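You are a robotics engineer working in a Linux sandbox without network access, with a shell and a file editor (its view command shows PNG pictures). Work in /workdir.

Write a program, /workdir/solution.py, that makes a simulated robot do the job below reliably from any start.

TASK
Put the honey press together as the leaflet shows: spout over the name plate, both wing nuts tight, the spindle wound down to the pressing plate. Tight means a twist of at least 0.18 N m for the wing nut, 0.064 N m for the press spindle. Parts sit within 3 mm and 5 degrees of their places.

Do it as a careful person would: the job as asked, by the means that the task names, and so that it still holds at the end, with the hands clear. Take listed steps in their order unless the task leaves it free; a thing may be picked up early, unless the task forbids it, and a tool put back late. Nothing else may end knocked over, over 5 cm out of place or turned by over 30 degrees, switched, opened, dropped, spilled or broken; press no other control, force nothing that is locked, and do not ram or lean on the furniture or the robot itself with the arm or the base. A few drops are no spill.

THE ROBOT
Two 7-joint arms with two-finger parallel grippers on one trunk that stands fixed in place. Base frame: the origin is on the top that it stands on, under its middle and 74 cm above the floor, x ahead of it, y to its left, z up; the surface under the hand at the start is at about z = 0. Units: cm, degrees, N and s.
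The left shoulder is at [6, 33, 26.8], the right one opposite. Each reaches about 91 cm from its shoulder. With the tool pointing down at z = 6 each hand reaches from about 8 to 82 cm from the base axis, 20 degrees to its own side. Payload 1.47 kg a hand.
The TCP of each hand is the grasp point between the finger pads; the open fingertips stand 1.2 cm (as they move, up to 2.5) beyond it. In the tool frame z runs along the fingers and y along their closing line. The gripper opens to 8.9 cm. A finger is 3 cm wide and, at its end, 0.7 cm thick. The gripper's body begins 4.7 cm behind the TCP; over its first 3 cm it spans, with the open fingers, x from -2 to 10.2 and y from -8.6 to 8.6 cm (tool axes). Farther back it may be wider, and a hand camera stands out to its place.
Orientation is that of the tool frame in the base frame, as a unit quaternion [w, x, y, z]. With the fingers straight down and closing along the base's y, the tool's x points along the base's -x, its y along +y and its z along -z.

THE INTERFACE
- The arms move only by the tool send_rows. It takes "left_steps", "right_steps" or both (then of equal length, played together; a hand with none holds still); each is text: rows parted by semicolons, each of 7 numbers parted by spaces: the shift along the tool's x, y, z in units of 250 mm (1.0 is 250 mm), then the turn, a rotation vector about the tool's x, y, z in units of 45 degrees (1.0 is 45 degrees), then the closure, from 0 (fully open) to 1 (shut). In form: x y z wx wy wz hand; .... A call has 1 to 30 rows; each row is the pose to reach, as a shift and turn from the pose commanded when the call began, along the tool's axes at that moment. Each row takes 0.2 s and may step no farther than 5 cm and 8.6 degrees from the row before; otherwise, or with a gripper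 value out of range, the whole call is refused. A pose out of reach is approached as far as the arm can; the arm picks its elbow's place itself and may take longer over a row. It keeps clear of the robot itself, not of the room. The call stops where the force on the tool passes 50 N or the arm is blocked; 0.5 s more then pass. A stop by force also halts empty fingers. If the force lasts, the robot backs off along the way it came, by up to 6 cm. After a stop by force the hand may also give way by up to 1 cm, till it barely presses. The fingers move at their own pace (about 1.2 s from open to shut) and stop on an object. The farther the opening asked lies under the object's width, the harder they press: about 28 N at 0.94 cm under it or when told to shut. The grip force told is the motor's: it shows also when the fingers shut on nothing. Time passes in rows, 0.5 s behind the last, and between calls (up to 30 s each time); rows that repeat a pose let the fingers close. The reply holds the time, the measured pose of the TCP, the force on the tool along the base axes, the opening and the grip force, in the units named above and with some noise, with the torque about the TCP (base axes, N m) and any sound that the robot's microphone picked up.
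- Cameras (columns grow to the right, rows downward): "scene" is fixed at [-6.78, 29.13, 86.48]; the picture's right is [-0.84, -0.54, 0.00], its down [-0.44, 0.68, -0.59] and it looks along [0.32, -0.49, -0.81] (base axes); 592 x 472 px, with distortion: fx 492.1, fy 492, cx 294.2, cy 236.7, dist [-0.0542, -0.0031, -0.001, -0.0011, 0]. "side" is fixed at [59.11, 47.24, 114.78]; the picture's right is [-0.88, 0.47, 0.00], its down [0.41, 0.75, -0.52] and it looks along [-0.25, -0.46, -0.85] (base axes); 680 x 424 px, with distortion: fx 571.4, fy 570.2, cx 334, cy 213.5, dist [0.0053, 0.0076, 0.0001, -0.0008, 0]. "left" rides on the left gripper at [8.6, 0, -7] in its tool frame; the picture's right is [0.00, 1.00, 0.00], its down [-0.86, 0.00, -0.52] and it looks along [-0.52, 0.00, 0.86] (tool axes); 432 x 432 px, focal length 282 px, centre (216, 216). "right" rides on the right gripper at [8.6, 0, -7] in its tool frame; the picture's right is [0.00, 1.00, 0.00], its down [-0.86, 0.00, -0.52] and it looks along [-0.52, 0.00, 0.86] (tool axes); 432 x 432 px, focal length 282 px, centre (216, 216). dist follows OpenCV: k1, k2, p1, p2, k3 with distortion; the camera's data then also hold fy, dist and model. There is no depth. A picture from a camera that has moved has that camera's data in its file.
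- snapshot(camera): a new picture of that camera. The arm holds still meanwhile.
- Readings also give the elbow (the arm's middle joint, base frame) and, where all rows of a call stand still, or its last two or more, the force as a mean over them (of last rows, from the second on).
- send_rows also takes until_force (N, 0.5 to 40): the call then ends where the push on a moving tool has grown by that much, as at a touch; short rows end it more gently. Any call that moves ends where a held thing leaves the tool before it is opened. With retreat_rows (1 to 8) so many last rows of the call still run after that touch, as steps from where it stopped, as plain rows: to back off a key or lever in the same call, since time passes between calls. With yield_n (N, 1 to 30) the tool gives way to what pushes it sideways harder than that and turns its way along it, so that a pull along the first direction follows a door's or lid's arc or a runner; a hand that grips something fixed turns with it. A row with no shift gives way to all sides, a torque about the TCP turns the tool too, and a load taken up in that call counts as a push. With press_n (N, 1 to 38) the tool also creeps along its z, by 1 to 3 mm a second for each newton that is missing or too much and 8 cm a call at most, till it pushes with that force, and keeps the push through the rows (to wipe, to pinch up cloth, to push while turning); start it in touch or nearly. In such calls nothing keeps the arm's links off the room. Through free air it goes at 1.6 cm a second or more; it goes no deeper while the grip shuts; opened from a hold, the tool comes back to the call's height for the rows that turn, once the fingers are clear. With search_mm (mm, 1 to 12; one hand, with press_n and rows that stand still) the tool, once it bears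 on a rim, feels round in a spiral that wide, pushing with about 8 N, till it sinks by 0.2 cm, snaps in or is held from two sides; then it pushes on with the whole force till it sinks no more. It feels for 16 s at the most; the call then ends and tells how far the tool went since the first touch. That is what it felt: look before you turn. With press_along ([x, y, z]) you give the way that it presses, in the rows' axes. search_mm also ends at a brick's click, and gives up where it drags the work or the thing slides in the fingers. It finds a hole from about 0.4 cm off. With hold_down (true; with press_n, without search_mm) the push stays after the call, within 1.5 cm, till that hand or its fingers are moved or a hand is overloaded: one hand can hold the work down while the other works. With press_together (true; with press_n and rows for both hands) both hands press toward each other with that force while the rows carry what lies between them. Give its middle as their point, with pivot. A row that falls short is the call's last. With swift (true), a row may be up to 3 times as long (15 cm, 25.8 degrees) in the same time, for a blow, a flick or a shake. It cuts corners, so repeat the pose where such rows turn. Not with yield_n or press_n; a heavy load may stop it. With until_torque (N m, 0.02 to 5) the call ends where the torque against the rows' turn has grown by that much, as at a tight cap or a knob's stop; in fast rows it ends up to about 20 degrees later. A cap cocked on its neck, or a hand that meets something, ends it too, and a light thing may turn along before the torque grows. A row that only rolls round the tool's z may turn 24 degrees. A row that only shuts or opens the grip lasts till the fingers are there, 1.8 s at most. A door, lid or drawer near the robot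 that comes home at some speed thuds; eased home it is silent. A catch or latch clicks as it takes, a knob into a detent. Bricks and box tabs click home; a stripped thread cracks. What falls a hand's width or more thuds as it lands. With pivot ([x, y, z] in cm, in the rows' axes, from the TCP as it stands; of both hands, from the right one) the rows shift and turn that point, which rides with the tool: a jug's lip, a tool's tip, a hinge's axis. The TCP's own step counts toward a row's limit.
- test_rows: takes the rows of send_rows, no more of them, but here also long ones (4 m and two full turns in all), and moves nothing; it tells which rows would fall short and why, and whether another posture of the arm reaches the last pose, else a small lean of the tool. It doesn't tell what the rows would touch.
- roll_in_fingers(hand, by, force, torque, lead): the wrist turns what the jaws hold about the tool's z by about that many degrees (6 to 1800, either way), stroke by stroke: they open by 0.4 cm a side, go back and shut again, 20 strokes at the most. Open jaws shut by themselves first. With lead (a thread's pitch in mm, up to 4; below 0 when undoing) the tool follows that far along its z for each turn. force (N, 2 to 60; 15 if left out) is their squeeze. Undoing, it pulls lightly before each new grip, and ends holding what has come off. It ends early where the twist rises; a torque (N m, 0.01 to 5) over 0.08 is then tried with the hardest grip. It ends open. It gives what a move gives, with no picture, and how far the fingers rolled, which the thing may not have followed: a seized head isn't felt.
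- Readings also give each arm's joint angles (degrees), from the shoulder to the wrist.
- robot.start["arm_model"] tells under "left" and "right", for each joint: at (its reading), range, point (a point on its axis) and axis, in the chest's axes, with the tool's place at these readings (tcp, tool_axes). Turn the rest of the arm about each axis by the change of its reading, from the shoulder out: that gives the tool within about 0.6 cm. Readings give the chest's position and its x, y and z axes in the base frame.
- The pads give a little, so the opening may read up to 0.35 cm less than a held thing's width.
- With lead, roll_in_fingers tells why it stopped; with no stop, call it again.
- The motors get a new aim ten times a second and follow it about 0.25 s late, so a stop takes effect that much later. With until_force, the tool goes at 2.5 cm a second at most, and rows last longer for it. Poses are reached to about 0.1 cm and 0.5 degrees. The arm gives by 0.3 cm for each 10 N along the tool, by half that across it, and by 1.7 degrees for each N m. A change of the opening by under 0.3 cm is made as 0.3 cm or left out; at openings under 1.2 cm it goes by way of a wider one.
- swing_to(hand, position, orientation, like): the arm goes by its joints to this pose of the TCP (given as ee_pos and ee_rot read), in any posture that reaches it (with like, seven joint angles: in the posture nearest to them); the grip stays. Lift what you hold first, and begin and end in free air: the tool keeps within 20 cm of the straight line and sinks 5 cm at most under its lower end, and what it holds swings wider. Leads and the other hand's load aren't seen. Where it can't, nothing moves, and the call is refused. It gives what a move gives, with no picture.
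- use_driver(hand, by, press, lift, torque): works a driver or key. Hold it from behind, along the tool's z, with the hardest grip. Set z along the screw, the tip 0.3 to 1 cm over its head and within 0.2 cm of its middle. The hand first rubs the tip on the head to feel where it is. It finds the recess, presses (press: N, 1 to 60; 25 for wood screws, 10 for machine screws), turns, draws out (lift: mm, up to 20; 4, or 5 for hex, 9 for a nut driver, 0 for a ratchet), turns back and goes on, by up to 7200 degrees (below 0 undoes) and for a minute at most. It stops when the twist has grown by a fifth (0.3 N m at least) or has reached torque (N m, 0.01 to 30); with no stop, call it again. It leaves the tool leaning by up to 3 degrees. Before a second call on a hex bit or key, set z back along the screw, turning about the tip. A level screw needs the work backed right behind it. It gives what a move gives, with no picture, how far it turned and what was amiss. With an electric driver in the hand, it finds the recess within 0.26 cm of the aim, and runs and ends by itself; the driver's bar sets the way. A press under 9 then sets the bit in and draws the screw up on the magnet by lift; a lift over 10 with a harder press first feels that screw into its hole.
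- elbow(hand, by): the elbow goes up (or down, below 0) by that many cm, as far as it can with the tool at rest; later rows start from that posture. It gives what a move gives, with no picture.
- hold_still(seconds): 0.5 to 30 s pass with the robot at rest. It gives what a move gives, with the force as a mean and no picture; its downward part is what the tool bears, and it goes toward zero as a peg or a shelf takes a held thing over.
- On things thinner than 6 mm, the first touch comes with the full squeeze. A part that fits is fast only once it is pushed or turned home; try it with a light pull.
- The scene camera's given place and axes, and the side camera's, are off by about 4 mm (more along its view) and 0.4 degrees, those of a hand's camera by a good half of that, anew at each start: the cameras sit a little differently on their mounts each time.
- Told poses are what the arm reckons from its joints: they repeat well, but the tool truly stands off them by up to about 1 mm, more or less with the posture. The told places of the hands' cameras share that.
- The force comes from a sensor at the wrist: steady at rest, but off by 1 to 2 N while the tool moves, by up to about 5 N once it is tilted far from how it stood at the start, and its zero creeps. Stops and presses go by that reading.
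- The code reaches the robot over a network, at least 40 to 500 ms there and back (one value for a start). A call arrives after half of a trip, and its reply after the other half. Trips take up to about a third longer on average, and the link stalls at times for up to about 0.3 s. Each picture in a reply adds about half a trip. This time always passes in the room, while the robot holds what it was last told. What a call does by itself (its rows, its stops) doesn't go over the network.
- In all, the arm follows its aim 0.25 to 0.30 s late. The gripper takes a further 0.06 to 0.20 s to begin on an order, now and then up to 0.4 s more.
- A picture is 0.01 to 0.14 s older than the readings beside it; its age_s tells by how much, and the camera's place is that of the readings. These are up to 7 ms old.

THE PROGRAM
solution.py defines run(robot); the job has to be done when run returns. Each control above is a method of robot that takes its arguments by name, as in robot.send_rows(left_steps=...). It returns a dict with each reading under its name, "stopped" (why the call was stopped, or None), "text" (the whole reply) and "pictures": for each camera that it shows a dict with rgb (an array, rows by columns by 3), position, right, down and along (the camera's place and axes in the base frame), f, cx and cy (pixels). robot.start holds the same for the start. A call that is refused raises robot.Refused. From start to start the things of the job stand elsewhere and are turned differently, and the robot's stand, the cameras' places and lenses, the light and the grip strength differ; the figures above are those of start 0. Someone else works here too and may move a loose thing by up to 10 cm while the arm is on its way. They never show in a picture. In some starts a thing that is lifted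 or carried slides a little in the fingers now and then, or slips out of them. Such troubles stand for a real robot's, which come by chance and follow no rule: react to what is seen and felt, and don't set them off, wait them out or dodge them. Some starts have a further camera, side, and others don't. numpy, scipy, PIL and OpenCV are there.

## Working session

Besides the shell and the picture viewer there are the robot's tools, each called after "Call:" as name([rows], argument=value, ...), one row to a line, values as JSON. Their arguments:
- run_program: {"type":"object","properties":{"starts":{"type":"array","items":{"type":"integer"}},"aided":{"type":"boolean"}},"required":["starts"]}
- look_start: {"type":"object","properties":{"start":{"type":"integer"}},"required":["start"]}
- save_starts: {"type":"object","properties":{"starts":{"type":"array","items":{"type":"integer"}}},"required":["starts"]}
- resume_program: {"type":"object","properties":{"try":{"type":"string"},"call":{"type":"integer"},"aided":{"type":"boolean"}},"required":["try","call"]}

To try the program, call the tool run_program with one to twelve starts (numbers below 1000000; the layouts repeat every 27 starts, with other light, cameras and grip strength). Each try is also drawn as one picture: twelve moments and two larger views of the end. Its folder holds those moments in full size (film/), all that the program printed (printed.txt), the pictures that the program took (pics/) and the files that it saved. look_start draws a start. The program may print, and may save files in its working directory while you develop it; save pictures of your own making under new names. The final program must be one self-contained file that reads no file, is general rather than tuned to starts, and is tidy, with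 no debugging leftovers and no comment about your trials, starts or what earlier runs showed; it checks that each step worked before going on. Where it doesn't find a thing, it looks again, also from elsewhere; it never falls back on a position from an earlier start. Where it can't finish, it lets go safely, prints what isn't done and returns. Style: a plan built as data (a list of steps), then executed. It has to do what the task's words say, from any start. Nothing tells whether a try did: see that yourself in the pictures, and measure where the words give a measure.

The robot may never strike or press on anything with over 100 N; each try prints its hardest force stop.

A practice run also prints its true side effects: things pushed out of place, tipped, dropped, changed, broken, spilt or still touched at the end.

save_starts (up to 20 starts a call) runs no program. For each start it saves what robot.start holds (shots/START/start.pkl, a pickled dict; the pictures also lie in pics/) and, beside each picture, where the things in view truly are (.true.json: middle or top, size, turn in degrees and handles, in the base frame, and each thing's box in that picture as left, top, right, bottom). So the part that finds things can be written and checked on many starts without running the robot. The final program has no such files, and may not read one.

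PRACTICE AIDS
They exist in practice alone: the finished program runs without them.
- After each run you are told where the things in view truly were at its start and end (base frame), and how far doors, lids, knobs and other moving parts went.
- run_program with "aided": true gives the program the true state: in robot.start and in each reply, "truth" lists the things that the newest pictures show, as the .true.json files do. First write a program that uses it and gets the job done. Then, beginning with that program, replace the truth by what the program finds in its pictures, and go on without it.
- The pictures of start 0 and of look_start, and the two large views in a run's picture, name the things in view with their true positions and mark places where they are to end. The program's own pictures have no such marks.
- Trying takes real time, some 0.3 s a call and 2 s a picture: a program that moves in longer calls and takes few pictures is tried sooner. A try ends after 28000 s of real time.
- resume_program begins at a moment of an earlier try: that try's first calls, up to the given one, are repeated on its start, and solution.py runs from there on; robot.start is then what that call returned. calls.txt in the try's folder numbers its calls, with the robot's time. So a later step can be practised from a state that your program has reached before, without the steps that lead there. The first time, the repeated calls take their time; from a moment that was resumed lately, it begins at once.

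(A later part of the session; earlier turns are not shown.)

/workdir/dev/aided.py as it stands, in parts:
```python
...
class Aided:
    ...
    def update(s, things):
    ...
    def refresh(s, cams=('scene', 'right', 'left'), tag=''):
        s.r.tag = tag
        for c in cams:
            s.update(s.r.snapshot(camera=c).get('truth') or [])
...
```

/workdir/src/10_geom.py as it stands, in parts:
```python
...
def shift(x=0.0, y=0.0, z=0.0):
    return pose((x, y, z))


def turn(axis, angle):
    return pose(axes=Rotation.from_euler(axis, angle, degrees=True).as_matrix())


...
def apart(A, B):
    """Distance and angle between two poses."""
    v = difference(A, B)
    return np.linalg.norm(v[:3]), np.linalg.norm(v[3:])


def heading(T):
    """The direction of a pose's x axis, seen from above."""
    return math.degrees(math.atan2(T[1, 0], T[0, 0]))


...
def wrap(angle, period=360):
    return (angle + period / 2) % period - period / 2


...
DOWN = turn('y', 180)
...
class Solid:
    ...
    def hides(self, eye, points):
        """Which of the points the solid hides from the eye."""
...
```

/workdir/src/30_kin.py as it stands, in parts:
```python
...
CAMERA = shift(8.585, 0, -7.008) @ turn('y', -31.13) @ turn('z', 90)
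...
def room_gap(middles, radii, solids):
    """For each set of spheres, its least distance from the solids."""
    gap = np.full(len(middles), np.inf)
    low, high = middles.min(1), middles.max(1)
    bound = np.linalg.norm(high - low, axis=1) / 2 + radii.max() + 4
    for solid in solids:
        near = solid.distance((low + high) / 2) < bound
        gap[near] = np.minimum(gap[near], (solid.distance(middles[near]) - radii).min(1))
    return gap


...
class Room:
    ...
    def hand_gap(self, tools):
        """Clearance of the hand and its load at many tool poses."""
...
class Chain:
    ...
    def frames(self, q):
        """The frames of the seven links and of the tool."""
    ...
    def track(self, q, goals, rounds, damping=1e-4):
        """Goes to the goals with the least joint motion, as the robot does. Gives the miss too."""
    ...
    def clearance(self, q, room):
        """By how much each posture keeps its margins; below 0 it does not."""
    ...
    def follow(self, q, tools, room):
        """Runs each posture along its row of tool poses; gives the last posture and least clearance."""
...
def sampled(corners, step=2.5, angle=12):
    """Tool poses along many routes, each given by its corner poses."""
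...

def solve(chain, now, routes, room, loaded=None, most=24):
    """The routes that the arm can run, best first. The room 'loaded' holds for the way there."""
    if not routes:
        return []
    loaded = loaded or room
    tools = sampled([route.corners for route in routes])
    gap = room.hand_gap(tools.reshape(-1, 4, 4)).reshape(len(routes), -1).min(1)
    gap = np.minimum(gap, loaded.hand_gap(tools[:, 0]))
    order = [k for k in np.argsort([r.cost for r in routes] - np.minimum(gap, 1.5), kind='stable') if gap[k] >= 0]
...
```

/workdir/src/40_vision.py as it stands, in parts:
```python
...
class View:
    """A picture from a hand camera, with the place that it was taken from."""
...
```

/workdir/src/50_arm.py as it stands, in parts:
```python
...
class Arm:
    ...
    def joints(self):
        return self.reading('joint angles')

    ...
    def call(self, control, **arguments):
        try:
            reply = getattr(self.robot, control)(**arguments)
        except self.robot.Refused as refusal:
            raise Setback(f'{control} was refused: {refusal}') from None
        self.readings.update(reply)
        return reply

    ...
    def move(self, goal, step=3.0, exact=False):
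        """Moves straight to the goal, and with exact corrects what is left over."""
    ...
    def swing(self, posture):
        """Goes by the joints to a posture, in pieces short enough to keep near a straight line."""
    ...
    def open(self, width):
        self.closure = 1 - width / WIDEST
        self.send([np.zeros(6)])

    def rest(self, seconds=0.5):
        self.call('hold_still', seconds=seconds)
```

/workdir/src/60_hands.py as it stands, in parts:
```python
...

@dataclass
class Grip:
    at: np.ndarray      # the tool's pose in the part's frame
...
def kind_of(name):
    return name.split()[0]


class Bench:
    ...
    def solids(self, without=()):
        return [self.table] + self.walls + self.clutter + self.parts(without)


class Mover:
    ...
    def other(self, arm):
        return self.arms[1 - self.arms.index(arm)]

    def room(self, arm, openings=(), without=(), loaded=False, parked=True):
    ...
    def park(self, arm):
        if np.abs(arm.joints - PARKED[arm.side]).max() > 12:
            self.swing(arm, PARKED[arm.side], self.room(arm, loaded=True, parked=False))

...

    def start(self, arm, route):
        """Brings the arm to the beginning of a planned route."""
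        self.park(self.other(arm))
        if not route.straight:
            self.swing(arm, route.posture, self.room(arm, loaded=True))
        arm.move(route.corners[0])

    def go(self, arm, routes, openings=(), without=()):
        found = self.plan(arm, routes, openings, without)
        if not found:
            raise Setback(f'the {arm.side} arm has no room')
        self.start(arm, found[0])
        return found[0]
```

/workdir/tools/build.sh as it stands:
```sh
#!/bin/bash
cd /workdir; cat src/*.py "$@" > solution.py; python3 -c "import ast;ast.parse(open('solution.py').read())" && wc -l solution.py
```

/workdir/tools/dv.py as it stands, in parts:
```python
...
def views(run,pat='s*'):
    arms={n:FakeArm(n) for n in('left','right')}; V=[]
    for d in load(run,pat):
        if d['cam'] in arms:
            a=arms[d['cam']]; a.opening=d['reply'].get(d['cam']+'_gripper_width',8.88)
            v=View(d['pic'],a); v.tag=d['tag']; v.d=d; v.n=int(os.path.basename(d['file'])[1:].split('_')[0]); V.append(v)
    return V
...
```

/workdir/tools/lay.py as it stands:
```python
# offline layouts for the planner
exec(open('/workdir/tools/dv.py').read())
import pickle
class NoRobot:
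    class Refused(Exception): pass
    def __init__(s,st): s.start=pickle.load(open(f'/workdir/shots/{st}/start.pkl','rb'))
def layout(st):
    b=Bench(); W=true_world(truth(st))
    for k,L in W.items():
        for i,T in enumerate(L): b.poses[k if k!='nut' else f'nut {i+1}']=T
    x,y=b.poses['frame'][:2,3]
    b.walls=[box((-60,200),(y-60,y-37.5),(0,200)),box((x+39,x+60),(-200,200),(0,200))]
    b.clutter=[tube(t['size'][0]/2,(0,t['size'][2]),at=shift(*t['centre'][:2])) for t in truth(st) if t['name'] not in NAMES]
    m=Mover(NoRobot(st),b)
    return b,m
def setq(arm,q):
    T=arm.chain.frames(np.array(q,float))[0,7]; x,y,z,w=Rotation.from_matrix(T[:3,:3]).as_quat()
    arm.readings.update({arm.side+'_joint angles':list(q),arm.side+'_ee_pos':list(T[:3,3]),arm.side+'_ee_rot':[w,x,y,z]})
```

Call:
resume_program(try="007_start1", call=91, aided=true)

```text
start 1: the program ran to its end; ended at 452 s after 216 calls; force stops 0; side effects: none; picture: runs/011_start1/film.png
truly, at the start (base frame, cm): drip pan middle [29.4, 21.9, 1.5], turned -161.0 degrees; comb basket middle [17.5, -26.3, 4.0], turned 115.0 degrees; pressing plate middle [36.5, -39.2, 2.4], turned -166.0 degrees; cross bar middle [44.4, 10.2, 1.2], turned -88.0 degrees; wing nut middle [31.7, 8.8, 0.9], turned 45.0 degrees; wing nut middle [44.2, -28.7, 1.9], turned 172.0 degrees; press spindle middle [44.9, -23.8, 5.4], turned 82.0 degrees; honey press leaflet middle [60.8, 0.0, 13.3], turned -90.0 degrees; honey press frame middle [33.0, -10.5, 8.0], turned -90.0 degrees; spindle rest middle [44.9, -23.8, 2.0], turned -98.0 degrees; feed lid middle [41.5, 39.0, 5.0], turned 90.0 degrees; cone strainer middle [27.0, 39.5, 4.0], turned -90.0 degrees
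truly, at the end (base frame, cm): drip pan middle [31.5, -10.5, 3.3], turned -89.0 degrees; comb basket middle [33.1, -10.5, 6.2], turned 0.0 degrees; pressing plate middle [33.1, -10.4, 9.8], turned -40.0 degrees; cross bar middle [33.1, -10.4, 14.7], turned -90.0 degrees; wing nut middle [31.7, 8.8, 0.9], turned 45.0 degrees; wing nut middle [33.0, -18.3, 16.9], turned 0.0 degrees; press spindle middle [33.1, -10.4, 19.9], turned 94.0 degrees; honey press frame middle [33.0, -10.5, 8.0], turned -90.0 degrees; spindle rest middle [44.9, -23.8, 2.0], turned -98.0 degrees; honey press leaflet middle [60.8, 0.0, 13.3], turned -90.0 degrees; feed lid middle [41.5, 39.0, 5.0], turned 90.0 degrees
 0.15 0.99] F [ 0.2 -0.1  0. ]
   TRUTH spindle [33.0, -10.2, 21.6] yaw 90.0 tilt 1
  #170 t371 send_rows r {'until_force': 4} p[32.92, -10.45, 24.95] F[1.1, -3.1, -1.3] T[0.12, 0.03, -0.01] w5.04 g24  STOP stopped in row 17 (right hand): the force on the tool changed by as much as 
OFF (0, 0) tilt 0 at [-0.02 -0.08 -0.63] F [ 0.5 -2.6 -0.3]
   TRUTH spindle [32.9, -10.4, 19.9] yaw 91.0 tilt 0
  lifted [-0.03  0.1   1.02] F [-0.1  0.  -0.1]
   TRUTH spindle [32.9, -10.2, 21.6] yaw 90.0 tilt 1
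  #180 t385 send_rows r {'until_force': 4} p[33.65, -10.45, 25.02] F[0.7, -3.1, 1.0] T[0.04, 0.01, 0.01] w5.04 g23  STOP stopped in row 18 (right hand): the force on the tool changed by as much as 
OFF (0, 0) tilt 4 at [ 0.09 -0.08 -0.54] F [ 0.2 -2.8  1.9]
   TRUTH spindle [33.3, -10.4, 20.0] yaw 91.0 tilt 3
  lifted [-0.1   0.18  0.96] F [-0.1  0.1 -0.1]
   TRUTH spindle [33.1, -10.1, 21.5] yaw 91.0 tilt 3
  #190 t399 send_rows r {'until_force': 4} p[34.26, -10.44, 25.0] F[1.3, -3.1, -1.3] T[0.06, -0.01, 0.02] w5.04 g23  STOP stopped in row 17 (right hand): the force on the tool changed by as much as 
OFF (0, 0) tilt 8 at [ 0.07 -0.09 -0.51] F [ 0.5 -2.5  0.2]
   TRUTH spindle [33.6, -10.4, 20.0] yaw 91.0 tilt 6
  lifted [-0.15  0.12  1.04] F [-0.2  0.3  0. ]
   TRUTH spindle [33.5, -10.2, 21.5] yaw 91.0 tilt 7
  #200 t414 send_rows r {'until_force': 4} p[33.23, -10.38, 24.99] F[0.0, -3.1, -1.1] T[0.19, 0.14, 0.02] w5.04 g23  STOP stopped in row 18 (right hand): the force on the tool changed by as much as 
OFF (0.4, 0) tilt 0 at [ 0.32 -0.02 -0.59] F [-1.1 -2.9  0. ]
  #202 t432 send_rows r {'press_n': 6, 'search_mm': 4} p[32.58, -10.37, 24.81] F[1.8, -10.6, 5.6] T[-0.01, 0.03, 0.03] w5.04 g23   the right tool went since the first touch: [-0.73, 0.05, -0.17]
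  searched [-0.16 -0.33 -0.76] F [  1.  -10.7   7.1]
   TRUTH spindle [32.7, -10.4, 20.0] yaw 94.0 tilt 3
  #205 t435 send_rows r {'until_force': 6} p[32.63, -10.38, 24.81] F[1.3, -1.7, -0.3] T[0.21, 0.11, 0.01] w5.04 g23  STOP stopped in row 8 (right hand): the force on the tool changed by as much as  
  lifted [-0.18 -0.33 -0.76] F [ 0.2 -1.6  0.7]
   TRUTH spindle [32.7, -10.4, 20.0] yaw 94.0 tilt 2
  #209 t442 send_rows r {'until_force': 4} p[32.89, -10.35, 24.84] F[1.0, -1.2, -0.2] T[0.02, 0.04, 0.01] w5.04 g23  STOP stopped in row 22 (right hand): the force on the tool changed by as much as 
   TRUTH spindle [33.1, -10.4, 19.9] yaw 94.0 tilt 0
   TRUTH spindle [33.1, -10.4, 19.9] yaw 94.0 tilt 0
CALLS 216
```

```bash
cd /workdir && grep -v 'hold_still\|until_force' runs/011_start1/printed.txt | cut -c1-330
```

```text
START KEYS ['stopped', 'text', 'time', 'chest position', 'chest axes', 'truth', 'pictures', 'arm_model']
take nut 2 2 cost 3.98 False [-16.61  -5.82  23.15 144.22   3.47  41.19 101.82] plan+go 5.3s
   TRUTH nut 2 [44.2, -28.7, 1.9] yaw 172.0 tilt 0
  gripped 3.95 expected 4.0
   TRUTH nut 2 [44.2, -28.8, 19.7] yaw 172.0 tilt 0
  load shift [-0.    0.03 -0.03  0.18 -0.31  0.08]
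E 0.0 tool 89.88658902950773
OFF (0.3, 0) tilt 0 at [ 0.33 -0.02 -0.06] F [-0.2  0.   0.4]
   TRUTH nut 2 [33.4, -18.2, 17.1] yaw 0.0 tilt 0
  lifted [0.3  0.02 0.99] F [0. 0. 0.]
   TRUTH nut 2 [33.3, -18.1, 18.1] yaw 0.0 tilt 0
OFF (0, 0.3) tilt 0 at [ 0.    0.34 -0.08] F [0.  0.1 0.1]
   TRUTH nut 2 [33.0, -17.9, 17.0] yaw 0.0 tilt 0
  lifted [-0.05  0.31  1.02] F [ 0.   0.  -0.2]
   TRUTH nut 2 [33.0, -17.9, 18.1] yaw 0.0 tilt 0
OFF (0.2, 0) tilt 0 at [ 0.27  0.03 -0.06] F [-0.2  0.1  0.4]
   TRUTH nut 2 [33.3, -18.1, 17.1] yaw 0.0 tilt 1
  lifted [0.18 0.04 0.94] F [-0.1  0.1 -0.1]
   TRUTH nut 2 [33.2, -18.1, 18.1] yaw 0.0 tilt 0
OFF (0, 0.2) tilt 0 at [ 0.08  0.21 -0.08] F [0.  0.1 0.4]
   TRUTH nut 2 [33.1, -18.0, 17.0] yaw 0.0 tilt 1
  lifted [-0.03  0.21  1.01] F [-0.1  0.1  0. ]
   TRUTH nut 2 [33.0, -18.0, 18.1] yaw 0.0 tilt 1
OFF (0.12, 0) tilt 0 at [ 0.04 -0.01 -0.14] F [-2.9 -0.4  1.4]
   TRUTH nut 2 [33.1, -18.3, 17.0] yaw 0.0 tilt 3
  lifted [ 0.13 -0.01  0.99] F [ 0.3  0.3 -0.1]
   TRUTH nut 2 [33.2, -18.3, 18.1] yaw 0.0 tilt 3
OFF (0, 0.12) tilt 0 at [-0.02  0.1  -0.06] F [-0.1 -0.2  0.4]
   TRUTH nut 2 [33.0, -18.2, 17.0] yaw 0.0 tilt 5
  lifted [-0.01  0.2   1.01] F [ 0.   0.2 -0.2]
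   TRUTH nut 2 [33.0, -18.2, 18.1] yaw 0.0 tilt 5
OFF (0, 0) tilt 0 at [-0.02 -0.03 -0.17] F [ 0.4 -2.8  0.9]
   TRUTH nut 2 [33.0, -18.3, 16.9] yaw 0.0 tilt 0
  lifted [-0.03 -0.01 -0.15] F [-0.2 -0.2  0.5]
   TRUTH nut 2 [33.0, -18.3, 16.9] yaw 0.0 tilt 1
OFF (0.3, 0) tilt 0 at [ 0.32 -0.04 -0.04] F [-0.1 -0.2  0.6]
  #92 t258 send_rows r {'press_n': 6, 'search_mm': 4} p[33.01, -18.38, 19.09] F[0.1, -0.4, 0.4] T[0.13, 0.02, 0.0] w3.95 g24  STOP stopped in row 2 (right hand): it sank and bears again, or is held from two the right tool went since the first touch: [-0.35, -0.01, -0.27]
  searched [-0.03 -0.02 -0.3 ] F [-0.2  0.   0.3]
   TRUTH nut 2 [33.0, -18.3, 16.9] yaw 0.0 tilt 0
  lifted [-0.03 -0.02 -0.3 ] F [0.1 0.  0.4]
   TRUTH nut 2 [33.0, -18.3, 16.9] yaw 0.0 tilt 1
OFF (0, 0.3) tilt 0 at [-0.02  0.3  -0.17] F [-0.1  0.   0.6]
  #104 t276 send_rows r {'press_n': 6, 'search_mm': 4} p[33.0, -18.24, 18.82] F[1.5, -0.5, -0.3] T[0.12, 0.09, 0.03] w3.95 g24  STOP stopped in row 2 (right hand): it sank and bears again, or is held from two the right tool went since the first touch: [-0.04, -0.21, -0.36]
  searched [ 0.02  0.11 -0.57] F [ 0.6  0.6 -0.3]
   TRUTH nut 2 [33.0, -18.3, 16.9] yaw 0.0 tilt 0
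  lifted [ 0.02  0.12 -0.57] F [-0.1  0.1 -0.1]
   TRUTH nut 2 [33.0, -18.3, 16.9] yaw 0.0 tilt 0
   TRUTH nut 2 [33.0, -18.3, 16.9] yaw 0.0 tilt 0
take spindle 6 cost 0.54 True [-13.51 -10.59  26.1  136.33   5.78  53.33 -13.26] plan+go 3.3s
   TRUTH spindle [44.9, -23.8, 5.4] yaw 82.0 tilt 0
  gripped 5.04 expected 4.5
   TRUTH spindle [44.9, -23.8, 24.0] yaw 82.0 tilt 1
  load shift [ 0.15  0.16  0.04  1.15 -0.07  0.  ]
E 89.99999999999999 tool 30.013328347392942
OFF (0.4, 0) tilt 0 at [ 0.29 -0.07 -0.58] F [-0.4 -2.3  0.6]
   TRUTH spindle [33.2, -10.4, 20.0] yaw 90.0 tilt 1
  lifted [ 0.42 -0.09  0.97] F [ 0.  -0.1 -0.1]
   TRUTH spindle [33.3, -10.3, 21.6] yaw 90.0 tilt 1
OFF (0.25, 0) tilt 0 at [ 0.16 -0.08 -0.59] F [-0.2 -3.  -0.5]
   TRUTH spindle [33.1, -10.4, 20.0] yaw 90.0 tilt 0
  lifted [0.21 0.06 0.98] F [ 0.1  0.  -0.4]
   TRUTH spindle [33.2, -10.2, 21.5] yaw 90.0 tilt 1
OFF (0, 0.25) tilt 0 at [ 0.07 -0.04 -0.58] F [ 0.9 -7.   0.8]
   TRUTH spindle [33.0, -10.4, 20.0] yaw 90.0 tilt 0
  lifted [-0.08  0.55  0.97] F [-0.1  0.  -0.1]
   TRUTH spindle [32.8, -9.8, 21.5] yaw 91.0 tilt 0
OFF (0.15, 0) tilt 0 at [ 0.13 -0.07 -0.62] F [-1.3 -4.   2. ]
   TRUTH spindle [33.0, -10.4, 19.9] yaw 91.0 tilt 0
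  lifted [0.16 0.15 0.99] F [ 0.2 -0.1  0. ]
   TRUTH spindle [33.0, -10.2, 21.6] yaw 90.0 tilt 1
OFF (0, 0) tilt 0 at [-0.02 -0.08 -0.63] F [ 0.5 -2.6 -0.3]
   TRUTH spindle [32.9, -10.4, 19.9] yaw 91.0 tilt 0
  lifted [-0.03  0.1   1.02] F [-0.1  0.  -0.1]
   TRUTH spindle [32.9, -10.2, 21.6] yaw 90.0 tilt 1
OFF (0, 0) tilt 4 at [ 0.09 -0.08 -0.54] F [ 0.2 -2.8  1.9]
   TRUTH spindle [33.3, -10.4, 20.0] yaw 91.0 tilt 3
  lifted [-0.1   0.18  0.96] F [-0.1  0.1 -0.1]
   TRUTH spindle [33.1, -10.1, 21.5] yaw 91.0 tilt 3
OFF (0, 0) tilt 8 at [ 0.07 -0.09 -0.51] F [ 0.5 -2.5  0.2]
   TRUTH spindle [33.6, -10.4, 20.0] yaw 91.0 tilt 6
  lifted [-0.15  0.12  1.04] F [-0.2  0.3  0. ]
   TRUTH spindle [33.5, -10.2, 21.5] yaw 91.0 tilt 7
OFF (0.4, 0) tilt 0 at [ 0.32 -0.02 -0.59] F [-1.1 -2.9  0. ]
  #202 t432 send_rows r {'press_n': 6, 'search_mm': 4} p[32.58, -10.37, 24.81] F[1.8, -10.6, 5.6] T[-0.01, 0.03, 0.03] w5.04 g23   the right tool went since the first touch: [-0.73, 0.05, -0.17]
  searched [-0.16 -0.33 -0.76] F [  1.  -10.7   7.1]
   TRUTH spindle [32.7, -10.4, 20.0] yaw 94.0 tilt 3
  lifted [-0.18 -0.33 -0.76] F [ 0.2 -1.6  0.7]
   TRUTH spindle [32.7, -10.4, 20.0] yaw 94.0 tilt 2
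   TRUTH spindle [33.1, -10.4, 19.9] yaw 94.0 tilt 0
   TRUTH spindle [33.1, -10.4, 19.9] yaw 94.0 tilt 0
CALLS 216
```

```bash
cd /workdir
python3 - <<'E'
s=open('/workdir/src/30_kin.py').read()
a=s.index("def solve(")
s=s[:a]+'''def solve(chain, now, routes, room, loaded, batch=20):
    """The routes that the arm can run, best first. The room 'loaded' holds for the way there."""
    if not routes:
        return []
    tools = sampled([route.corners for route in routes])
    gap = room.hand_gap(tools.reshape(-1, 4, 4)).reshape(len(routes), -1).min(1)
    gap = np.minimum(gap, loaded.hand_gap(tools[:, 0]))
    here, room_now = chain.frames(now)[0, 7], chain.clearance(now[None], loaded)[0]
    own = np.array([route.cost for route in routes])
    least = own + crowding(gap)
    turning = np.array([apart(here, T)[1] for T in tools[:, 0]])
    order = [k for k in np.argsort(least + turning / 300, kind='stable') if gap[k] >= 0]

    def rate(q, which, straight):
        _, gaps = chain.follow(q, tools[which], room)
        costs = own[which] + crowding(gaps) + 0.5 * (not straight) + np.abs(q - now) @ [1, 1, 1, 1, 1, 1, 0.3] / 250 \\
            + np.maximum(np.abs(q[:, 6]) - 135, 0) / 30
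        return [Route(routes[k].corners, cost, routes[k].grip, posture, straight)
                for k, cost, posture, left in zip(which, costs, q, gaps) if left >= 0]

    def settled(k, slack):
        return found and min(route.cost for route in found) < least[k] + slack

    found = []
    for first in range(0, len(order), batch):
        chosen = np.array(order[first:first + batch])
        if settled(chosen[0], 3):
            break
        q, gaps = chain.follow(np.tile(now, (len(chosen), 1)), sampled([[here, T] for T in tools[chosen, 0]])[:, 1:], loaded)
        good = gaps >= min(0.3, room_now - 0.1)
        found += rate(q[good], chosen[good], True)
        if settled(chosen[0], 1.3):
            break
        seeds = np.r_[[now], chain.starts]
        which = np.repeat(chosen, len(seeds))
        q, _ = chain.track(np.tile(seeds, (len(chosen), 1)), tools[which, 0], 14, 1e-2)
        q, miss = chain.track(wrap(q), tools[which, 0], 2)
        good = (miss < 0.05) & np.all((q > chain.limits[0]) & (q < chain.limits[1]), 1)
        found += rate(q[good], which[good], False)
    return sorted(found, key=lambda route: route.cost)
'''
s=s.replace('''@dataclass
class Route:''','''def crowding(gap):
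    """The cost of little clearance."""
    return 3 * np.exp(-np.clip(gap, 0, 3))


@dataclass
class Route:''')
s=s.replace("gap[near] = np.minimum(gap[near], (solid.distance(middles[near]) - radii).min(1))","if near.any():\n            gap[near] = np.minimum(gap[near], (solid.distance(middles[near]) - radii).min(1))")
s=s.replace('''    gap = np.full(len(middles), np.inf)
    low, high''','''    gap = np.full(len(middles), np.inf)
    low, high''')
open('/workdir/src/30_kin.py','w').write(s)
s=open('/workdir/src/60_hands.py').read()
s=s.replace('''    def start(self, arm, route):
        """Brings the arm to the beginning of a planned route."""
        self.park(self.other(arm))
        if not route.straight:
            self.swing(arm, route.posture, self.room(arm, loaded=True))
        arm.move(route.corners[0])
''','''    def start(self, arm, route):
        """Brings the arm to the beginning of a planned route."""
        self.park(self.other(arm))
        if route.straight:
            arm.move(route.corners[0])
        else:
            self.swing(arm, route.posture, self.room(arm, loaded=True))
''')
s+='''
    def look(self, arm, point, distances, tilts, azimuths, spots=None, without=()):
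        """Takes a picture of a point. The choices are dicts of value: cost; spots should be in sight."""
        routes = []
        hiders = self.bench.solids(without)[1:]
        for (distance, a), (tilt, b), (azimuth, c) in itertools.product(distances.items(), tilts.items(), azimuths.items()):
            tool = viewpoint(point, azimuth, tilt, distance)
            hidden = 0 if spots is None else np.mean(concealed((tool @ CAMERA)[:3, 3], spots, hiders))
            routes.append(Route([tool], a + b + c + 8 * hidden))
        self.go(arm, routes)
        return arm.picture()


def viewpoint(point, azimuth, tilt, distance):
    """The tool pose that shows a point a little above the picture's middle, clear of the fingers."""
    sight = np.array([-math.sin(math.radians(24)), 0, math.cos(math.radians(24))])
    return shift(*point) @ turn('z', azimuth + 180) @ DOWN @ turn('y', tilt) @ shift(*-(CAMERA[:3, 3] + distance * sight))


def concealed(eye, points, solids):
    hidden = np.zeros(len(points), bool)
    line = np.linspace(eye, points.mean(0), 12)
    slack = np.linalg.norm(line[1] - line[0]) + np.linalg.norm(points - line[-1], axis=1).max()
    for solid in solids:
        if solid.distance(line).min() < slack:
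            hidden |= solid.hides(eye, points)
    return hidden
'''
open('/workdir/src/60_hands.py','w').write(s)
s=open('/workdir/src/50_arm.py').read()
s+='''
    def picture(self):
        self.rest()
        return View(self.call('snapshot', camera=self.side)['pictures'][self.side], self)
'''
open('/workdir/src/50_arm.py','w').write(s)
E
cat > dev/ex9.py <<'E'

def run(robot):
    s = Aided(robot); R, L, P = s.R, s.L, s.b.poses; m = s.m
    s.r.quiet = True
    L.move(shift(z=max(0, 36 - L.tool[2, 3])) @ L.tool)
    m.park(L); s.refresh(('scene',))
    F = P['frame']; fx, fy = F[:2, 3]; wall = fy - 37.5
    def look(tag, *a, **k):
        s.r.tag = tag; t = time.time()
        try: v = m.look(R, *a, **k); s.update(s.r.last.get('truth') or []); print(tag, R.tool[:3, 3], R.joints.round(), '%.1fs' % (time.time() - t))
        except Setback as e: print(tag, 'FAILED', e)
    near = lambda a: {a: 0, a + 30: 1, a - 30: 1, a + 60: 2.5, a - 60: 2.5}
    far, down = {52: 0, 46: 1}, {24: 0, 12: 0.7}
    for k, (p, a) in enumerate([((33, -20), 180), ((33, 15), 180), ((33, fy + 38), 90), ((30, -10), 0), ((30, wall + 17), 0), ((33, wall + 19), 180)]):
        look('survey%d' % k, (*p, 0), far, down, near(a))
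    for k, a in enumerate((180, 90, 0, -90)):
        look('calib%d' % k, (fx, fy, 4), {30: 0, 35: 1}, {0: 0, 10: 1}, near(a))
    for name in ('pan', 'basket', 'plate', 'bar', 'nut 1', 'nut 2', 'spindle'):
        if name not in P: print('missing', name); continue
        k = kind_of(name); c = np.array(s.raw[name]['centre'], float)
        spots = c + np.array([[0, 0, .5], [1.5, 0, .5], [-1.5, 0, .5], [0, 1.5, .5], [0, -1.5, .5]])
        d0 = {'nut': 18, 'bar': 26, 'pan': 24}.get(k, 22)
        dist = {d0: 0, d0 + 5: 1, d0 + 11: 2}
        look('close_' + k, c, dist, {0: 0, 15: 0.7}, {a: 0 for a in range(0, 360, 45)}, spots, [name])
        a0 = heading(R.tool)
        look('close_' + k, c, dist, {0: 0, 15: 0.7}, {a0 + a: (180 - abs(a)) / 90 for a in (180, 135, -135, 90, -90)}, spots, [name])
    print('CALLS', s.r.n)
E
tools/build.sh dev/aid.py dev/aided.py dev/ex9.py
```

```text
1032 solution.py
```

Call:
run_program(starts=[27,29,32], aided=true)

```text
start 27: the program ran to its end; ended at 130 s after 82 calls; force stops 0; side effects: none; picture: runs/012_start27/film.png
truly, at the start (base frame, cm): drip pan middle [20.1, 10.4, 1.5], turned 114.0 degrees; comb basket middle [26.6, -36.8, 4.0], turned 175.0 degrees; pressing plate middle [38.5, -33.1, 2.4], turned -133.0 degrees; cross bar middle [44.2, 7.6, 1.2], turned 81.0 degrees; wing nut middle [36.3, 8.3, 0.9], turned -5.0 degrees; wing nut middle [38.0, -23.3, 0.9], turned -21.0 degrees; press spindle middle [18.7, -15.6, 1.7], turned 1.0 degrees; spindle rest middle [46.2, -13.5, 2.0], turned -90.0 degrees; honey press leaflet middle [61.2, -9.3, 13.3], turned -89.0 degrees; honey press frame middle [33.0, -10.5, 8.0], turned -90.0 degrees; feed lid middle [41.5, 39.0, 5.0],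 turned 90.0 degrees; cone strainer middle [27.0, 39.5, 4.0], turned -90.0 degrees
truly, at the end (base frame, cm): drip pan middle [20.1, 10.4, 1.5], turned 114.0 degrees; comb basket middle [26.6, -36.8, 4.0], turned 175.0 degrees; pressing plate middle [38.5, -33.1, 2.4], turned -133.0 degrees; cross bar middle [44.2, 7.6, 1.2], turned 81.0 degrees; wing nut middle [36.3, 8.3, 0.9], turned -5.0 degrees; wing nut middle [38.0, -23.3, 0.9], turned -21.0 degrees; press spindle middle [18.7, -15.6, 1.7], turned 1.0 degrees; honey press frame middle [33.0, -10.5, 8.0], turned -90.0 degrees; spindle rest middle [46.2, -13.5, 2.0], turned -90.0 degrees; honey press leaflet middle [61.2, -9.3, 13.3], turned -89.0 degrees; feed lid middle [41.5, 39.0, 5.0], turned 90.0 degrees
124.  36.  98.   6.] 3.7s
survey4 [ 24.97 -31.02  42.11] [-24. -74.   8. 138.  16.  93. -16.] 3.0s
survey5 [ 38.   -29.02  42.17] [-115.  -63.   52.   84.   36.  143.  124.] 5.8s
calib0 [ 29.89 -12.33  24.4 ] [-39. -68.  53. 138.  48.  96. 144.] 5.0s
calib1 [33.   -6.86 24.39] [-36. -52.  61. 130.  43.  84. -84.] 5.9s
calib2 [36.1  -8.71 24.43] [-50. -60.  63. 127.  50.  91. -35.] 2.8s
calib3 [ 32.99 -14.12  24.39] [-45. -65.  54. 136.  48.  93.  79.] 4.6s
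close_pan [20.92 11.25 16.44] [-30. -44.  88. 120.  48.  70.  -8.] 4.8s
close_pan [18.93 10.38 16.35] [ -24.  -13.   95.  126.   16.   54. -118.] 4.8s
close_basket [ 27.08 -36.8   17.11] [-42. -61.  30. 166.  27.  74. -36.] 5.9s
close_basket [ 26.2  -36.76  17.09] [-50. -68.  35. 167.  33.  79. 138.] 5.7s
close_plate [ 38.34 -33.42  15.46] [-51. -34.  48. 151.  30.  57. 110.] 2.7s
  #52 t84 send_rows r  p[38.46, -33.24, 15.54] F[-0.2, -0.2, 0.2] T[0.04, -0.02, 0.01] w8.88 g0   right hand out of reach, approached as far as the arm can: row 14 (row 14: joint 2, 7 at its end (1 is at the shoulder); short by 0.1 cm and 6.0 degrees)
  #53 t84 send_rows r  p[38.47, -33.29, 15.6] F[0.4, -0.4, 0.0] T[0.06, 0.07, 0.0] w8.88 g0   right hand out of reach, approached as far as the arm can: row 1 (row 1: joint 2, 7 at its end (1 is at the shoulder); short by 0.2 cm and 7.0 degrees)
  #54 t85 send_rows r  p[38.38, -33.38, 15.62] F[0.4, -0.3, 0.2] T[0.06, 0.07, 0.0] w8.88 g0   right hand out of reach, approached as far as the arm can: row 1 (row 1: joint 2, 7 at its end (1 is at the shoulder); short by 0.2 cm and 7.0 degrees)
  #55 t86 send_rows r  p[38.39, -33.42, 15.73] F[0.2, -0.4, 0.1] T[0.06, 0.04, 0.0] w8.88 g0   right hand out of reach, approached as far as the arm can: row 1 (row 1: joint 2, 7 at its end (1 is at the shoulder); short by 0.2 cm and 7.0 degrees)
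close_plate FAILED the right arm fell short
close_bar [46.19  7.6  17.95] [-82. -83.  73.  91.  83. 107.   5.] 7.1s
close_bar [42.78  8.98 17.92] [ -74.  -77.   78.   94.   76.  101. -127.] 5.3s
close_nut [36.3   7.07 10.31] [-62. -44. 105. 116.  50.  62. -71.] 3.5s
close_nut [35.4   9.2  10.33] [-62. -46. 106. 113.  51.  64.  67.] 4.8s
close_nut [ 37.97 -24.56  10.33] [ -56.  -42.   72.  151.   50.   57. -113.] 8.6s
close_nut [ 38.01 -24.08  14.93] [-56. -52.  65. 147.  50.  70.  66.] 7.7s
close_spindle [ 18.71 -12.55  14.44] [-14. -82.  66. 152.  50.  96. 100.] 3.9s
close_spindle [ 18.75 -15.23  14.82] [-10. -87.  54. 164.  55.  96. -87.] 6.2s
CALLS 82

start 29: the program ran to its end; ended at 143 s after 78 calls; force stops 0; side effects: none; picture: runs/012_start29/film.png
truly, at the start (base frame, cm): drip pan middle [19.6, 10.3, 1.5], turned 168.0 degrees; comb basket middle [14.4, -20.7, 4.0], turned 2.0 degrees; pressing plate middle [28.7, -32.6, 2.4], turned 28.0 degrees; cross bar middle [37.0, 13.9, 1.2], turned 85.0 degrees; wing nut middle [46.3, -31.4, 0.9], turned -131.0 degrees; wing nut middle [38.5, -29.0, 0.9], turned 145.0 degrees; press spindle middle [46.1, -5.5, 2.0], turned -145.0 degrees; honey press leaflet middle [61.9, -10.5, 13.3], turned -90.0 degrees; spindle rest middle [46.2, -13.5, 2.0], turned -90.0 degrees; honey press frame middle [33.0, -10.5, 8.0], turned -90.0 degrees
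truly, at the end (base frame, cm): drip pan middle [19.6, 10.3, 1.5], turned 168.0 degrees; comb basket middle [14.4, -20.7, 4.0], turned 2.0 degrees; pressing plate middle [28.7, -32.6, 2.4], turned 28.0 degrees; cross bar middle [37.0, 13.9, 1.2], turned 85.0 degrees; wing nut middle [46.3, -31.4, 0.9], turned -131.0 degrees; wing nut middle [38.5, -29.0, 0.9], turned 145.0 degrees; press spindle middle [46.1, -5.5, 2.0], turned -145.0 degrees; spindle rest middle [46.2, -13.5, 2.0], turned -90.0 degrees; honey press leaflet middle [61.9, -10.5, 13.3], turned -90.0 degrees; honey press frame middle [33.0, -10.5, 8.0], turned -90.0 degrees; feed lid middle [41.5, 39.0, 5.0], turned 90.0 degrees
survey0 [ 37.95 -20.02  42.07] [-106.  -61.   54.   80.   43.  147.  142.] 3.5s
survey1 [29.16 15.   42.24] [ -90.  -34.  118.   50.   42.  118. -132.] 7.6s
survey2 [32.97 22.5  42.05] [-66. -35.  95.  74.  54.  85. -51.] 3.8s
survey3 [ 25.05 -10.01  42.08] [-25. -75.  34. 124.  36.  97.   6.] 4.3s
survey4 [ 24.98 -30.99  42.02] [-24. -74.   8. 138.  16.  93. -16.] 4.5s
survey5 [ 37.95 -29.    42.13] [-115.  -63.   52.   84.   36.  143.  124.] 6.3s
calib0 [ 29.86 -12.35  24.36] [-39. -68.  53. 138.  48.  96. 144.] 5.2s
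calib1 [33.   -6.85 24.4 ] [-36. -52.  61. 130.  43.  84. -84.] 6.1s
calib2 [ 36.58 -10.54  24.35] [-55. -66.  61. 128.  54.  96. -10.] 4.1s
calib3 [ 33.05 -14.12  24.38] [-44. -64.  54. 137.  47.  92.  80.] 3.8s
close_pan [19.54 11.46 16.36] [-28. -31.  93. 122.  36.  62. -43.] 5.8s
close_pan [19.56  9.18 16.41] [-23. -38.  85. 126.  43.  66. 130.] 5.9s
close_basket [ 14.33 -17.7   16.71] [ 17. -67.  45. 162.  29.  88. 121.] 4.5s
close_basket [ 14.38 -15.82  27.13] [  6. -76.  30. 151.  29. 102. -69.] 6.3s
close_plate [ 29.03 -32.6   15.43] [-40. -60.  40. 165.  36.  72. -30.] 4.8s
close_plate [ 31.74 -32.6   15.16] [-72. -60.  64. 148.  43.  88. 138.] 6.3s
close_bar [38.48 12.52 17.8 ] [-70. -46. 104.  97.  46.  75.  71.] 5.7s
close_bar [36.97 15.85 17.94] [-81. -33. 128.  94.  28.  67. -50.] 5.3s
close_nut [ 45.46 -30.49  10.23] [-82. -24.  85. 141.  34.  46.  23.] 5.9s
close_nut [ 46.35 -32.67  10.31] [-70.  -3.  71. 141.   4.  40. -92.] 9.1s
close_nut [ 38.5  -30.22  10.39] [ -50.  -26.   57.  154.   31.   46. -109.] 3.3s
close_nut [ 38.44 -27.75  10.31] [-68. -59.  75. 150.  62.  70.  53.] 6.9s
close_spindle [46.46 -5.77 15.14] [-73. -53.  90. 115.  56.  76.  41.] 4.4s
close_spindle [46.1  -5.18 15.11] [-77. -28. 105. 118.  32.  59. -78.] 4.5s
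CALLS 78

start 32: the program ran to its end; ended at 144 s after 79 calls; force stops 0; side effects: none; picture: runs/012_start32/film.png
truly, at the start (base frame, cm): drip pan middle [31.6, 18.0, 1.5], turned -89.0 degrees; comb basket middle [26.6, -29.6, 4.0], turned -146.0 degrees; pressing plate middle [42.5, -31.1, 2.4], turned 71.0 degrees; cross bar middle [47.5, 11.6, 1.2], turned -86.0 degrees; wing nut middle [45.8, -4.3, 1.9], turned -167.0 degrees; wing nut middle [45.9, -12.4, 1.7], turned -17.0 degrees; press spindle middle [24.4, 2.9, 1.7], turned -102.0 degrees; honey press leaflet middle [61.9, -10.5, 13.3], turned -90.0 degrees; honey press frame middle [33.0, -10.5, 8.0], turned -90.0 degrees; spindle rest middle [46.9, -9.2, 2.0], turned -77.0 degrees; feed lid middle [41.5, 39.0, 5.0], turned 90.0 degrees; cone strainer middle [27.0, 39.5, 4.0], turned -90.0 degrees
truly, at the end (base frame, cm): drip pan middle [31.6, 18.0, 1.5], turned -89.0 degrees; comb basket middle [26.6, -29.6, 4.0], turned -146.0 degrees; pressing plate middle [42.5, -31.1, 2.4], turned 71.0 degrees; cross bar middle [47.5, 11.6, 1.2], turned -86.0 degrees; wing nut middle [45.8, -4.3, 1.9], turned -167.0 degrees; wing nut middle [45.9, -12.4, 1.7], turned -17.0 degrees; press spindle middle [24.4, 2.9, 1.7], turned -102.0 degrees; honey press frame middle [33.0, -10.5, 8.0], turned -90.0 degrees; spindle rest middle [46.9, -9.2, 2.0], turned -77.0 degrees; cone strainer middle [27.0, 39.5, 4.0], turned -90.0 degrees; honey press leaflet middle [61.9, -10.5, 13.3], turned -90.0 degrees; feed lid middle [41.5, 39.0, 5.0], turned 90.0 degrees
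proached as far as the arm can: row 1 (row 1: the arm would meet the robot's body; short by 0.1 cm and 7.0 degrees)
  #41 t74 send_rows r  p[30.82, 18.0, 16.42] F[0.1, -0.3, -0.4] T[0.05, 0.01, 0.0] w8.87 g0   right hand out of reach, approached as far as the arm can: row 1 (row 1: the arm would meet the robot's body; short by 0.1 cm and 7.0 degrees)
  #42 t76 send_rows r  p[30.82, 18.0, 16.42] F[0.0, -0.3, -0.3] T[0.04, 0.0, 0.0] w8.87 g0   right hand out of reach, approached as far as the arm can: row 1 (row 1: the arm would meet the robot's body; short by 0.1 cm and 7.0 degrees)
close_pan FAILED the right arm fell short
close_basket [ 28.72 -27.49  16.72] [-46. -63.  57. 152.  36.  85. 114.] 4.0s
close_basket [ 26.87 -29.36  17.09] [-43. -76.  44. 164.  43.  87. -77.] 5.7s
close_plate [ 42.71 -30.74  15.38] [-75. -46.  71. 140.  47.  68. -79.] 3.7s
close_plate [ 42.32 -31.34  15.51] [-88. -79.  69. 139.  67.  94.  86.] 7.6s
close_bar [47.52  9.52 18.17] [-84. -75.  81.  85.  76. 100.  99.] 5.4s
  #58 t106 send_rows r  p[47.51, 11.23, 18.06] F[-0.1, -0.4, -0.9] T[0.06, -0.03, 0.0] w8.87 g0   right hand out of reach, approached as far as the arm can: row 10 (row 10: joint 7 at its end (1 is at the shoulder); short by 0.1 cm and 4.0 degrees)
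  #59 t108 send_rows r  p[47.5, 11.24, 18.05] F[0.0, -0.3, -0.9] T[0.05, -0.01, 0.0] w8.87 g0   right hand out of reach, approached as far as the arm can: row 1 (row 1: joint 7 at its end (1 is at the shoulder); short by 0.2 cm and 8.0 degrees)
  #60 t109 send_rows r  p[47.5, 11.24, 18.05] F[-0.1, -0.3, -0.8] T[0.05, -0.02, 0.0] w8.87 g0   right hand out of reach, approached as far as the arm can: row 1 (row 1: joint 7 at its end (1 is at the shoulder); short by 0.2 cm and 8.0 degrees)
  #61 t110 send_rows r  p[47.5, 11.24, 18.05] F[0.0, -0.6, -0.8] T[0.09, 0.0, 0.0] w8.87 g0   right hand out of reach, approached as far as the arm can: row 1 (row 1: joint 7 at its end (1 is at the shoulder); short by 0.2 cm and 8.0 degrees)
close_bar FAILED the right arm fell short
close_nut [46.62 -3.41 11.29] [-78. -87.  78. 112.  83. 100. 124.] 3.7s
close_nut [44.88 -5.15 11.35] [-72. -46.  97. 121.  53.  64. -46.] 7.5s
close_nut [ 44.66 -12.47  11.07] [-71. -51.  90. 129.  57.  67. -13.] 4.0s
close_nut [ 46.78 -11.44  11.19] [-77. -70.  85. 122.  71.  84. 116.] 5.8s
close_spindle [24.71  3.14 14.78] [-25. -45.  79. 134.  49.  67. -20.] 7.1s
close_spindle [24.04  2.91 14.8 ] [  -7.  -17.   68.  137.   21.   51. -133.] 4.8s
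CALLS 79
```

```bash
cd /workdir && python3 - <<'E'
exec(open('/workdir/tools/lay.py').read())
b,m=layout(0); c=m.arms[0].chain
pairs=[]
for run in ['012_start27','012_start29','012_start32']:
    V=views(run); calls=[l.split() for l in open(f'runs/{run}/calls.txt')]
    for u,v in zip(V,V[1:]):
        between=[calls[k][3] for k in range(u.n,v.n-1)]
        if 'swing_to' not in between and between.count('send_rows')==1 and u.arm.side==v.arm.side=='right':
            pairs.append((np.array(u.d['reply']['right_joint angles']),np.array(v.d['reply']['right_joint angles'])))
print(len(pairs))
def sim(q0,q1):
    A,B=c.frames(q0)[0,7],c.frames(q1)[0,7]
    tools=sampled([[A,B]],1,4); q=q0[None]
    for k in range(tools.shape[1]): q,_=c.track(q,tools[:,k],2)
    return q[0],apart(A,B)
for q0,q1 in pairs:
    q,d=sim(q0,q1); print(q0.round(),q1.round(),(q-q1).round(),np.round(d))
E
grep -h -m2 'out of reach' runs/012*/printed.txt | cut -c1-300
```

```text
38
[ -90.  -34.  118.   50.   41.  118. -132.] [-66. -35.  95.  74.  54.  85. -52.] [-0.  0.  1.  0. -1. -0.  0.] [ 8. 91.]
[-66. -35.  95.  74.  54.  85. -52.] [-26. -74.  34. 124.  36.  98.   6.] [-0. -0. -0. -0.  0.  0. -0.] [33. 90.]
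[-26. -74.  34. 124.  36.  98.   6.] [-24. -74.   8. 138.  16.  93. -16.] [-0. -0.  0. -0.  0.  0. -0.] [21.  1.]
[-24. -74.   8. 138.  16.  93. -16.] [-115.  -63.   52.   84.   36.  143.  124.] [ 158.   55.  -86.    6.  -36.  -24. -294.] [ 13. 180.]
[-36. -52.  61. 130.  43.  84. -84.] [-50. -60.  63. 127.  50.  91. -35.] [-0. -0. -0. -0.  0.  0. -0.] [ 4. 60.]
[-45. -65.  54. 136.  48.  93.  79.] [-30. -44.  88. 120.  48.  70.  -8.] [-0. -1. -0. -0.  1.  1. -0.] [ 29. 135.]
[-30. -44.  88. 120.  48.  70.  -8.] [ -24.  -13.   95.  126.   16.   54. -118.] [-0.  1.  0.  0. -1. -0.  1.] [  2. 135.]
[ -24.  -13.   95.  126.   16.   54. -118.] [-42. -61.  30. 166.  27.  74. -36.] [-0. -0.  0. -0.  0.  0. -0.] [ 48. 180.]
[-50. -68.  35. 167.  33.  79. 138.] [-51. -34.  48. 151.  30.  57. 110.] [-1. -0.  1. -0.  1.  0. -1.] [13. 44.]
[-82. -83.  73.  91.  83. 107.   5.] [ -74.  -77.   78.   94.   76.  101. -127.] [-1. -2. -2. -0.  2.  2. -0.] [  4. 135.]
[ -90.  -34.  118.   50.   42.  118. -132.] [-66. -35.  95.  74.  54.  85. -51.] [-0.  1.  1.  0. -1. -0.  0.] [ 8. 91.]
[-66. -35.  95.  74.  54.  85. -51.] [-25. -75.  34. 124.  36.  97.   6.] [-0. -0. -0. -0.  0.  0. -0.] [33. 89.]
[-25. -75.  34. 124.  36.  97.   6.] [-24. -74.   8. 138.  16.  93. -16.] [-0. -0.  0. -0.  0.  0. -0.] [21.  1.]
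[-24. -74.   8. 138.  16.  93. -16.] [-115.  -63.   52.   84.   36.  143.  124.] [-3. -3. -2. -1.  1.  2. -3.] [ 13. 180.]
[-36. -52.  61. 130.  43.  84. -84.] [-55. -66.  61. 128.  54.  96. -10.] [-0. -0. -0. -0.  0.  0. -0.] [ 5. 90.]
[-44. -64.  54. 137.  47.  92.  80.] [-28. -31.  93. 122.  36.  62. -43.] [ 0. -0. -0. -0.  0.  0. -0.] [ 30. 180.]
[-23. -38.  85. 126.  43.  66. 130.] [ 17. -67.  45. 162.  29.  88. 121.] [-1. -0.  0. -0.  0.  0. -1.] [27. 15.]
[  6. -76.  30. 151.  29. 102. -69.] [-40. -60.  40. 165.  36.  72. -30.] [-0. -0.  0. -0.  0.  0. -0.] [25. 90.]
[-72. -60.  64. 148.  43.  88. 138.] [-70. -46. 104.  97.  46.  75.  71.] [ 0. -1. -1. -0.  1.  0. -0.] [ 46. 135.]
[-70. -46. 104.  97.  46.  75.  71.] [-81. -33. 128.  94.  28.  67. -50.] [-1.  1.  1.  0. -1. -0.  0.] [  4. 135.]
[-81. -33. 128.  94.  28.  67. -50.] [-82. -24.  85. 141.  34.  46.  23.] [-0. -1.  0. -0.  1.  1. -1.] [ 48. 135.]
[-82. -24.  85. 141.  34.  46.  23.] [-70.  -3.  71. 141.   4.  40. -92.] [-0. -0.  0. -0.  0.  0. -0.] [  2. 135.]
[-70.  -3.  71. 141.   4.  40. -92.] [ -50.  -26.   57.  154.   31.   46. -109.] [ 0.  0. -0.  0. -0. -0.  0.] [8. 0.]
[ -50.  -26.   57.  154.   31.   46. -109.] [-68. -59.  75. 150.  62.  70.  53.] [-0. -0.  0. -0.  0.  0. -0.] [  3. 180.]
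[-68. -59.  75. 150.  62.  70.  53.] [-73. -53.  90. 115.  56.  76.  41.] [ 0.  0.  0.  0. -0. -0.  0.] [24. 45.]
[-73. -53.  90. 115.  56.  76.  41.] [-77. -28. 105. 118.  32.  59. -78.] [ 0. -0. -0. -0.  0.  0. -0.] [  1. 135.]
[ -90.  -34.  119.   50.   40.  118. -132.] [-66. -34.  97.  74.  53.  84. -51.] [-0.  1.  1.  0. -1. -1.  0.] [ 9. 91.]
[-66. -34.  97.  74.  53.  84. -51.] [-24. -74.  34. 124.  35.  97.   7.] [-1. -0. -0. -0.  0.  0. -0.] [33. 90.]
[-24. -74.  34. 124.  35.  97.   7.] [-23. -74.   8. 138.  15.  93. -16.] [ 0.  0. -0.  0. -0. -0.  0.] [21.  0.]
[-36. -52.  61. 130.  43.  84. -84.] [-50. -60.  63. 126.  51.  92. -35.] [ 0.  0.  0.  0. -0. -0.  0.] [ 4. 60.]
[-43. -63.  54. 137.  46.  91.  81.] [-64. -52. 104.  93.  52.  77.  32.] [ 0. -1. -1. -0.  1.  0. -0.] [33. 90.]
[-43. -76.  44. 164.  43.  87. -77.] [-75. -46.  71. 140.  47.  68. -79.] [ 0.  0. -0.  0. -0. -0.  0.] [16.  1.]
[-75. -46.  71. 140.  47.  68. -79.] [-88. -79.  69. 139.  67.  94.  86.] [  44.   58.  -25.    6.  -49.  -42. -322.] [  1. 180.]
[-88. -79.  69. 139.  67.  94.  86.] [-84. -75.  81.  85.  76. 100.  99.] [-0. -0. -0. -0.  0.  0. -0.] [41. 45.]
[-72. -46.  97. 121.  53.  64. -46.] [-71. -51.  90. 129.  57.  67. -13.] [-0. -1. -0. -0.  1.  1. -1.] [ 7. 45.]
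[-71. -51.  90. 129.  57.  67. -13.] [-77. -70.  85. 122.  71.  84. 116.] [ 0.  1.  0.  0. -0. -0.  0.] [  2. 135.]
[-77. -70.  85. 122.  71.  84. 116.] [-25. -45.  79. 134.  49.  67. -20.] [-2. -6. -0. -1.  4.  4. -3.] [ 27. 180.]
[-25. -45.  79. 134.  49.  67. -20.] [  -7.  -17.   68.  137.   21.   51. -133.] [ 0.  0. -0.  0. -0. -0.  0.] [  1. 135.]
  #52 t84 send_rows r  p[38.46, -33.24, 15.54] F[-0.2, -0.2, 0.2] T[0.04, -0.02, 0.01] w8.88 g0   right hand out of reach, approached as far as the arm can: row 14 (row 14: joint 2, 7 at its end (1 is at the shoulder); short by 0.1 cm and 6.0 degrees)
  #53 t84 send_rows r  p[38.47, -33.29, 15.6] F[0.4, -0.4, 0.0] T[0.06, 0.07, 0.0] w8.88 g0   right hand out of reach, approached as far as the arm can: row 1 (row 1: joint 2, 7 at its end (1 is at the shoulder); short by 0.2 cm and 7.0 degrees)
  #39 t72 send_rows r  p[30.82, 18.0, 16.42] F[0.0, -0.4, -0.3] T[0.06, 0.0, 0.01] w8.87 g0   right hand out of reach, approached as far as the arm can: row 20 (row 20: the arm would meet the robot's body; short by 0.1 cm and 10.0 degrees)
  #40 t74 send_rows r  p[30.82, 18.0, 16.42] F[0.1, -0.3, -0.4] T[0.04, 0.01, 0.01] w8.87 g0   right hand out of reach, approached as far as the arm can: row 1 (row 1: the arm would meet the robot's body; short by 0.1 cm and 7.0 degrees)
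```

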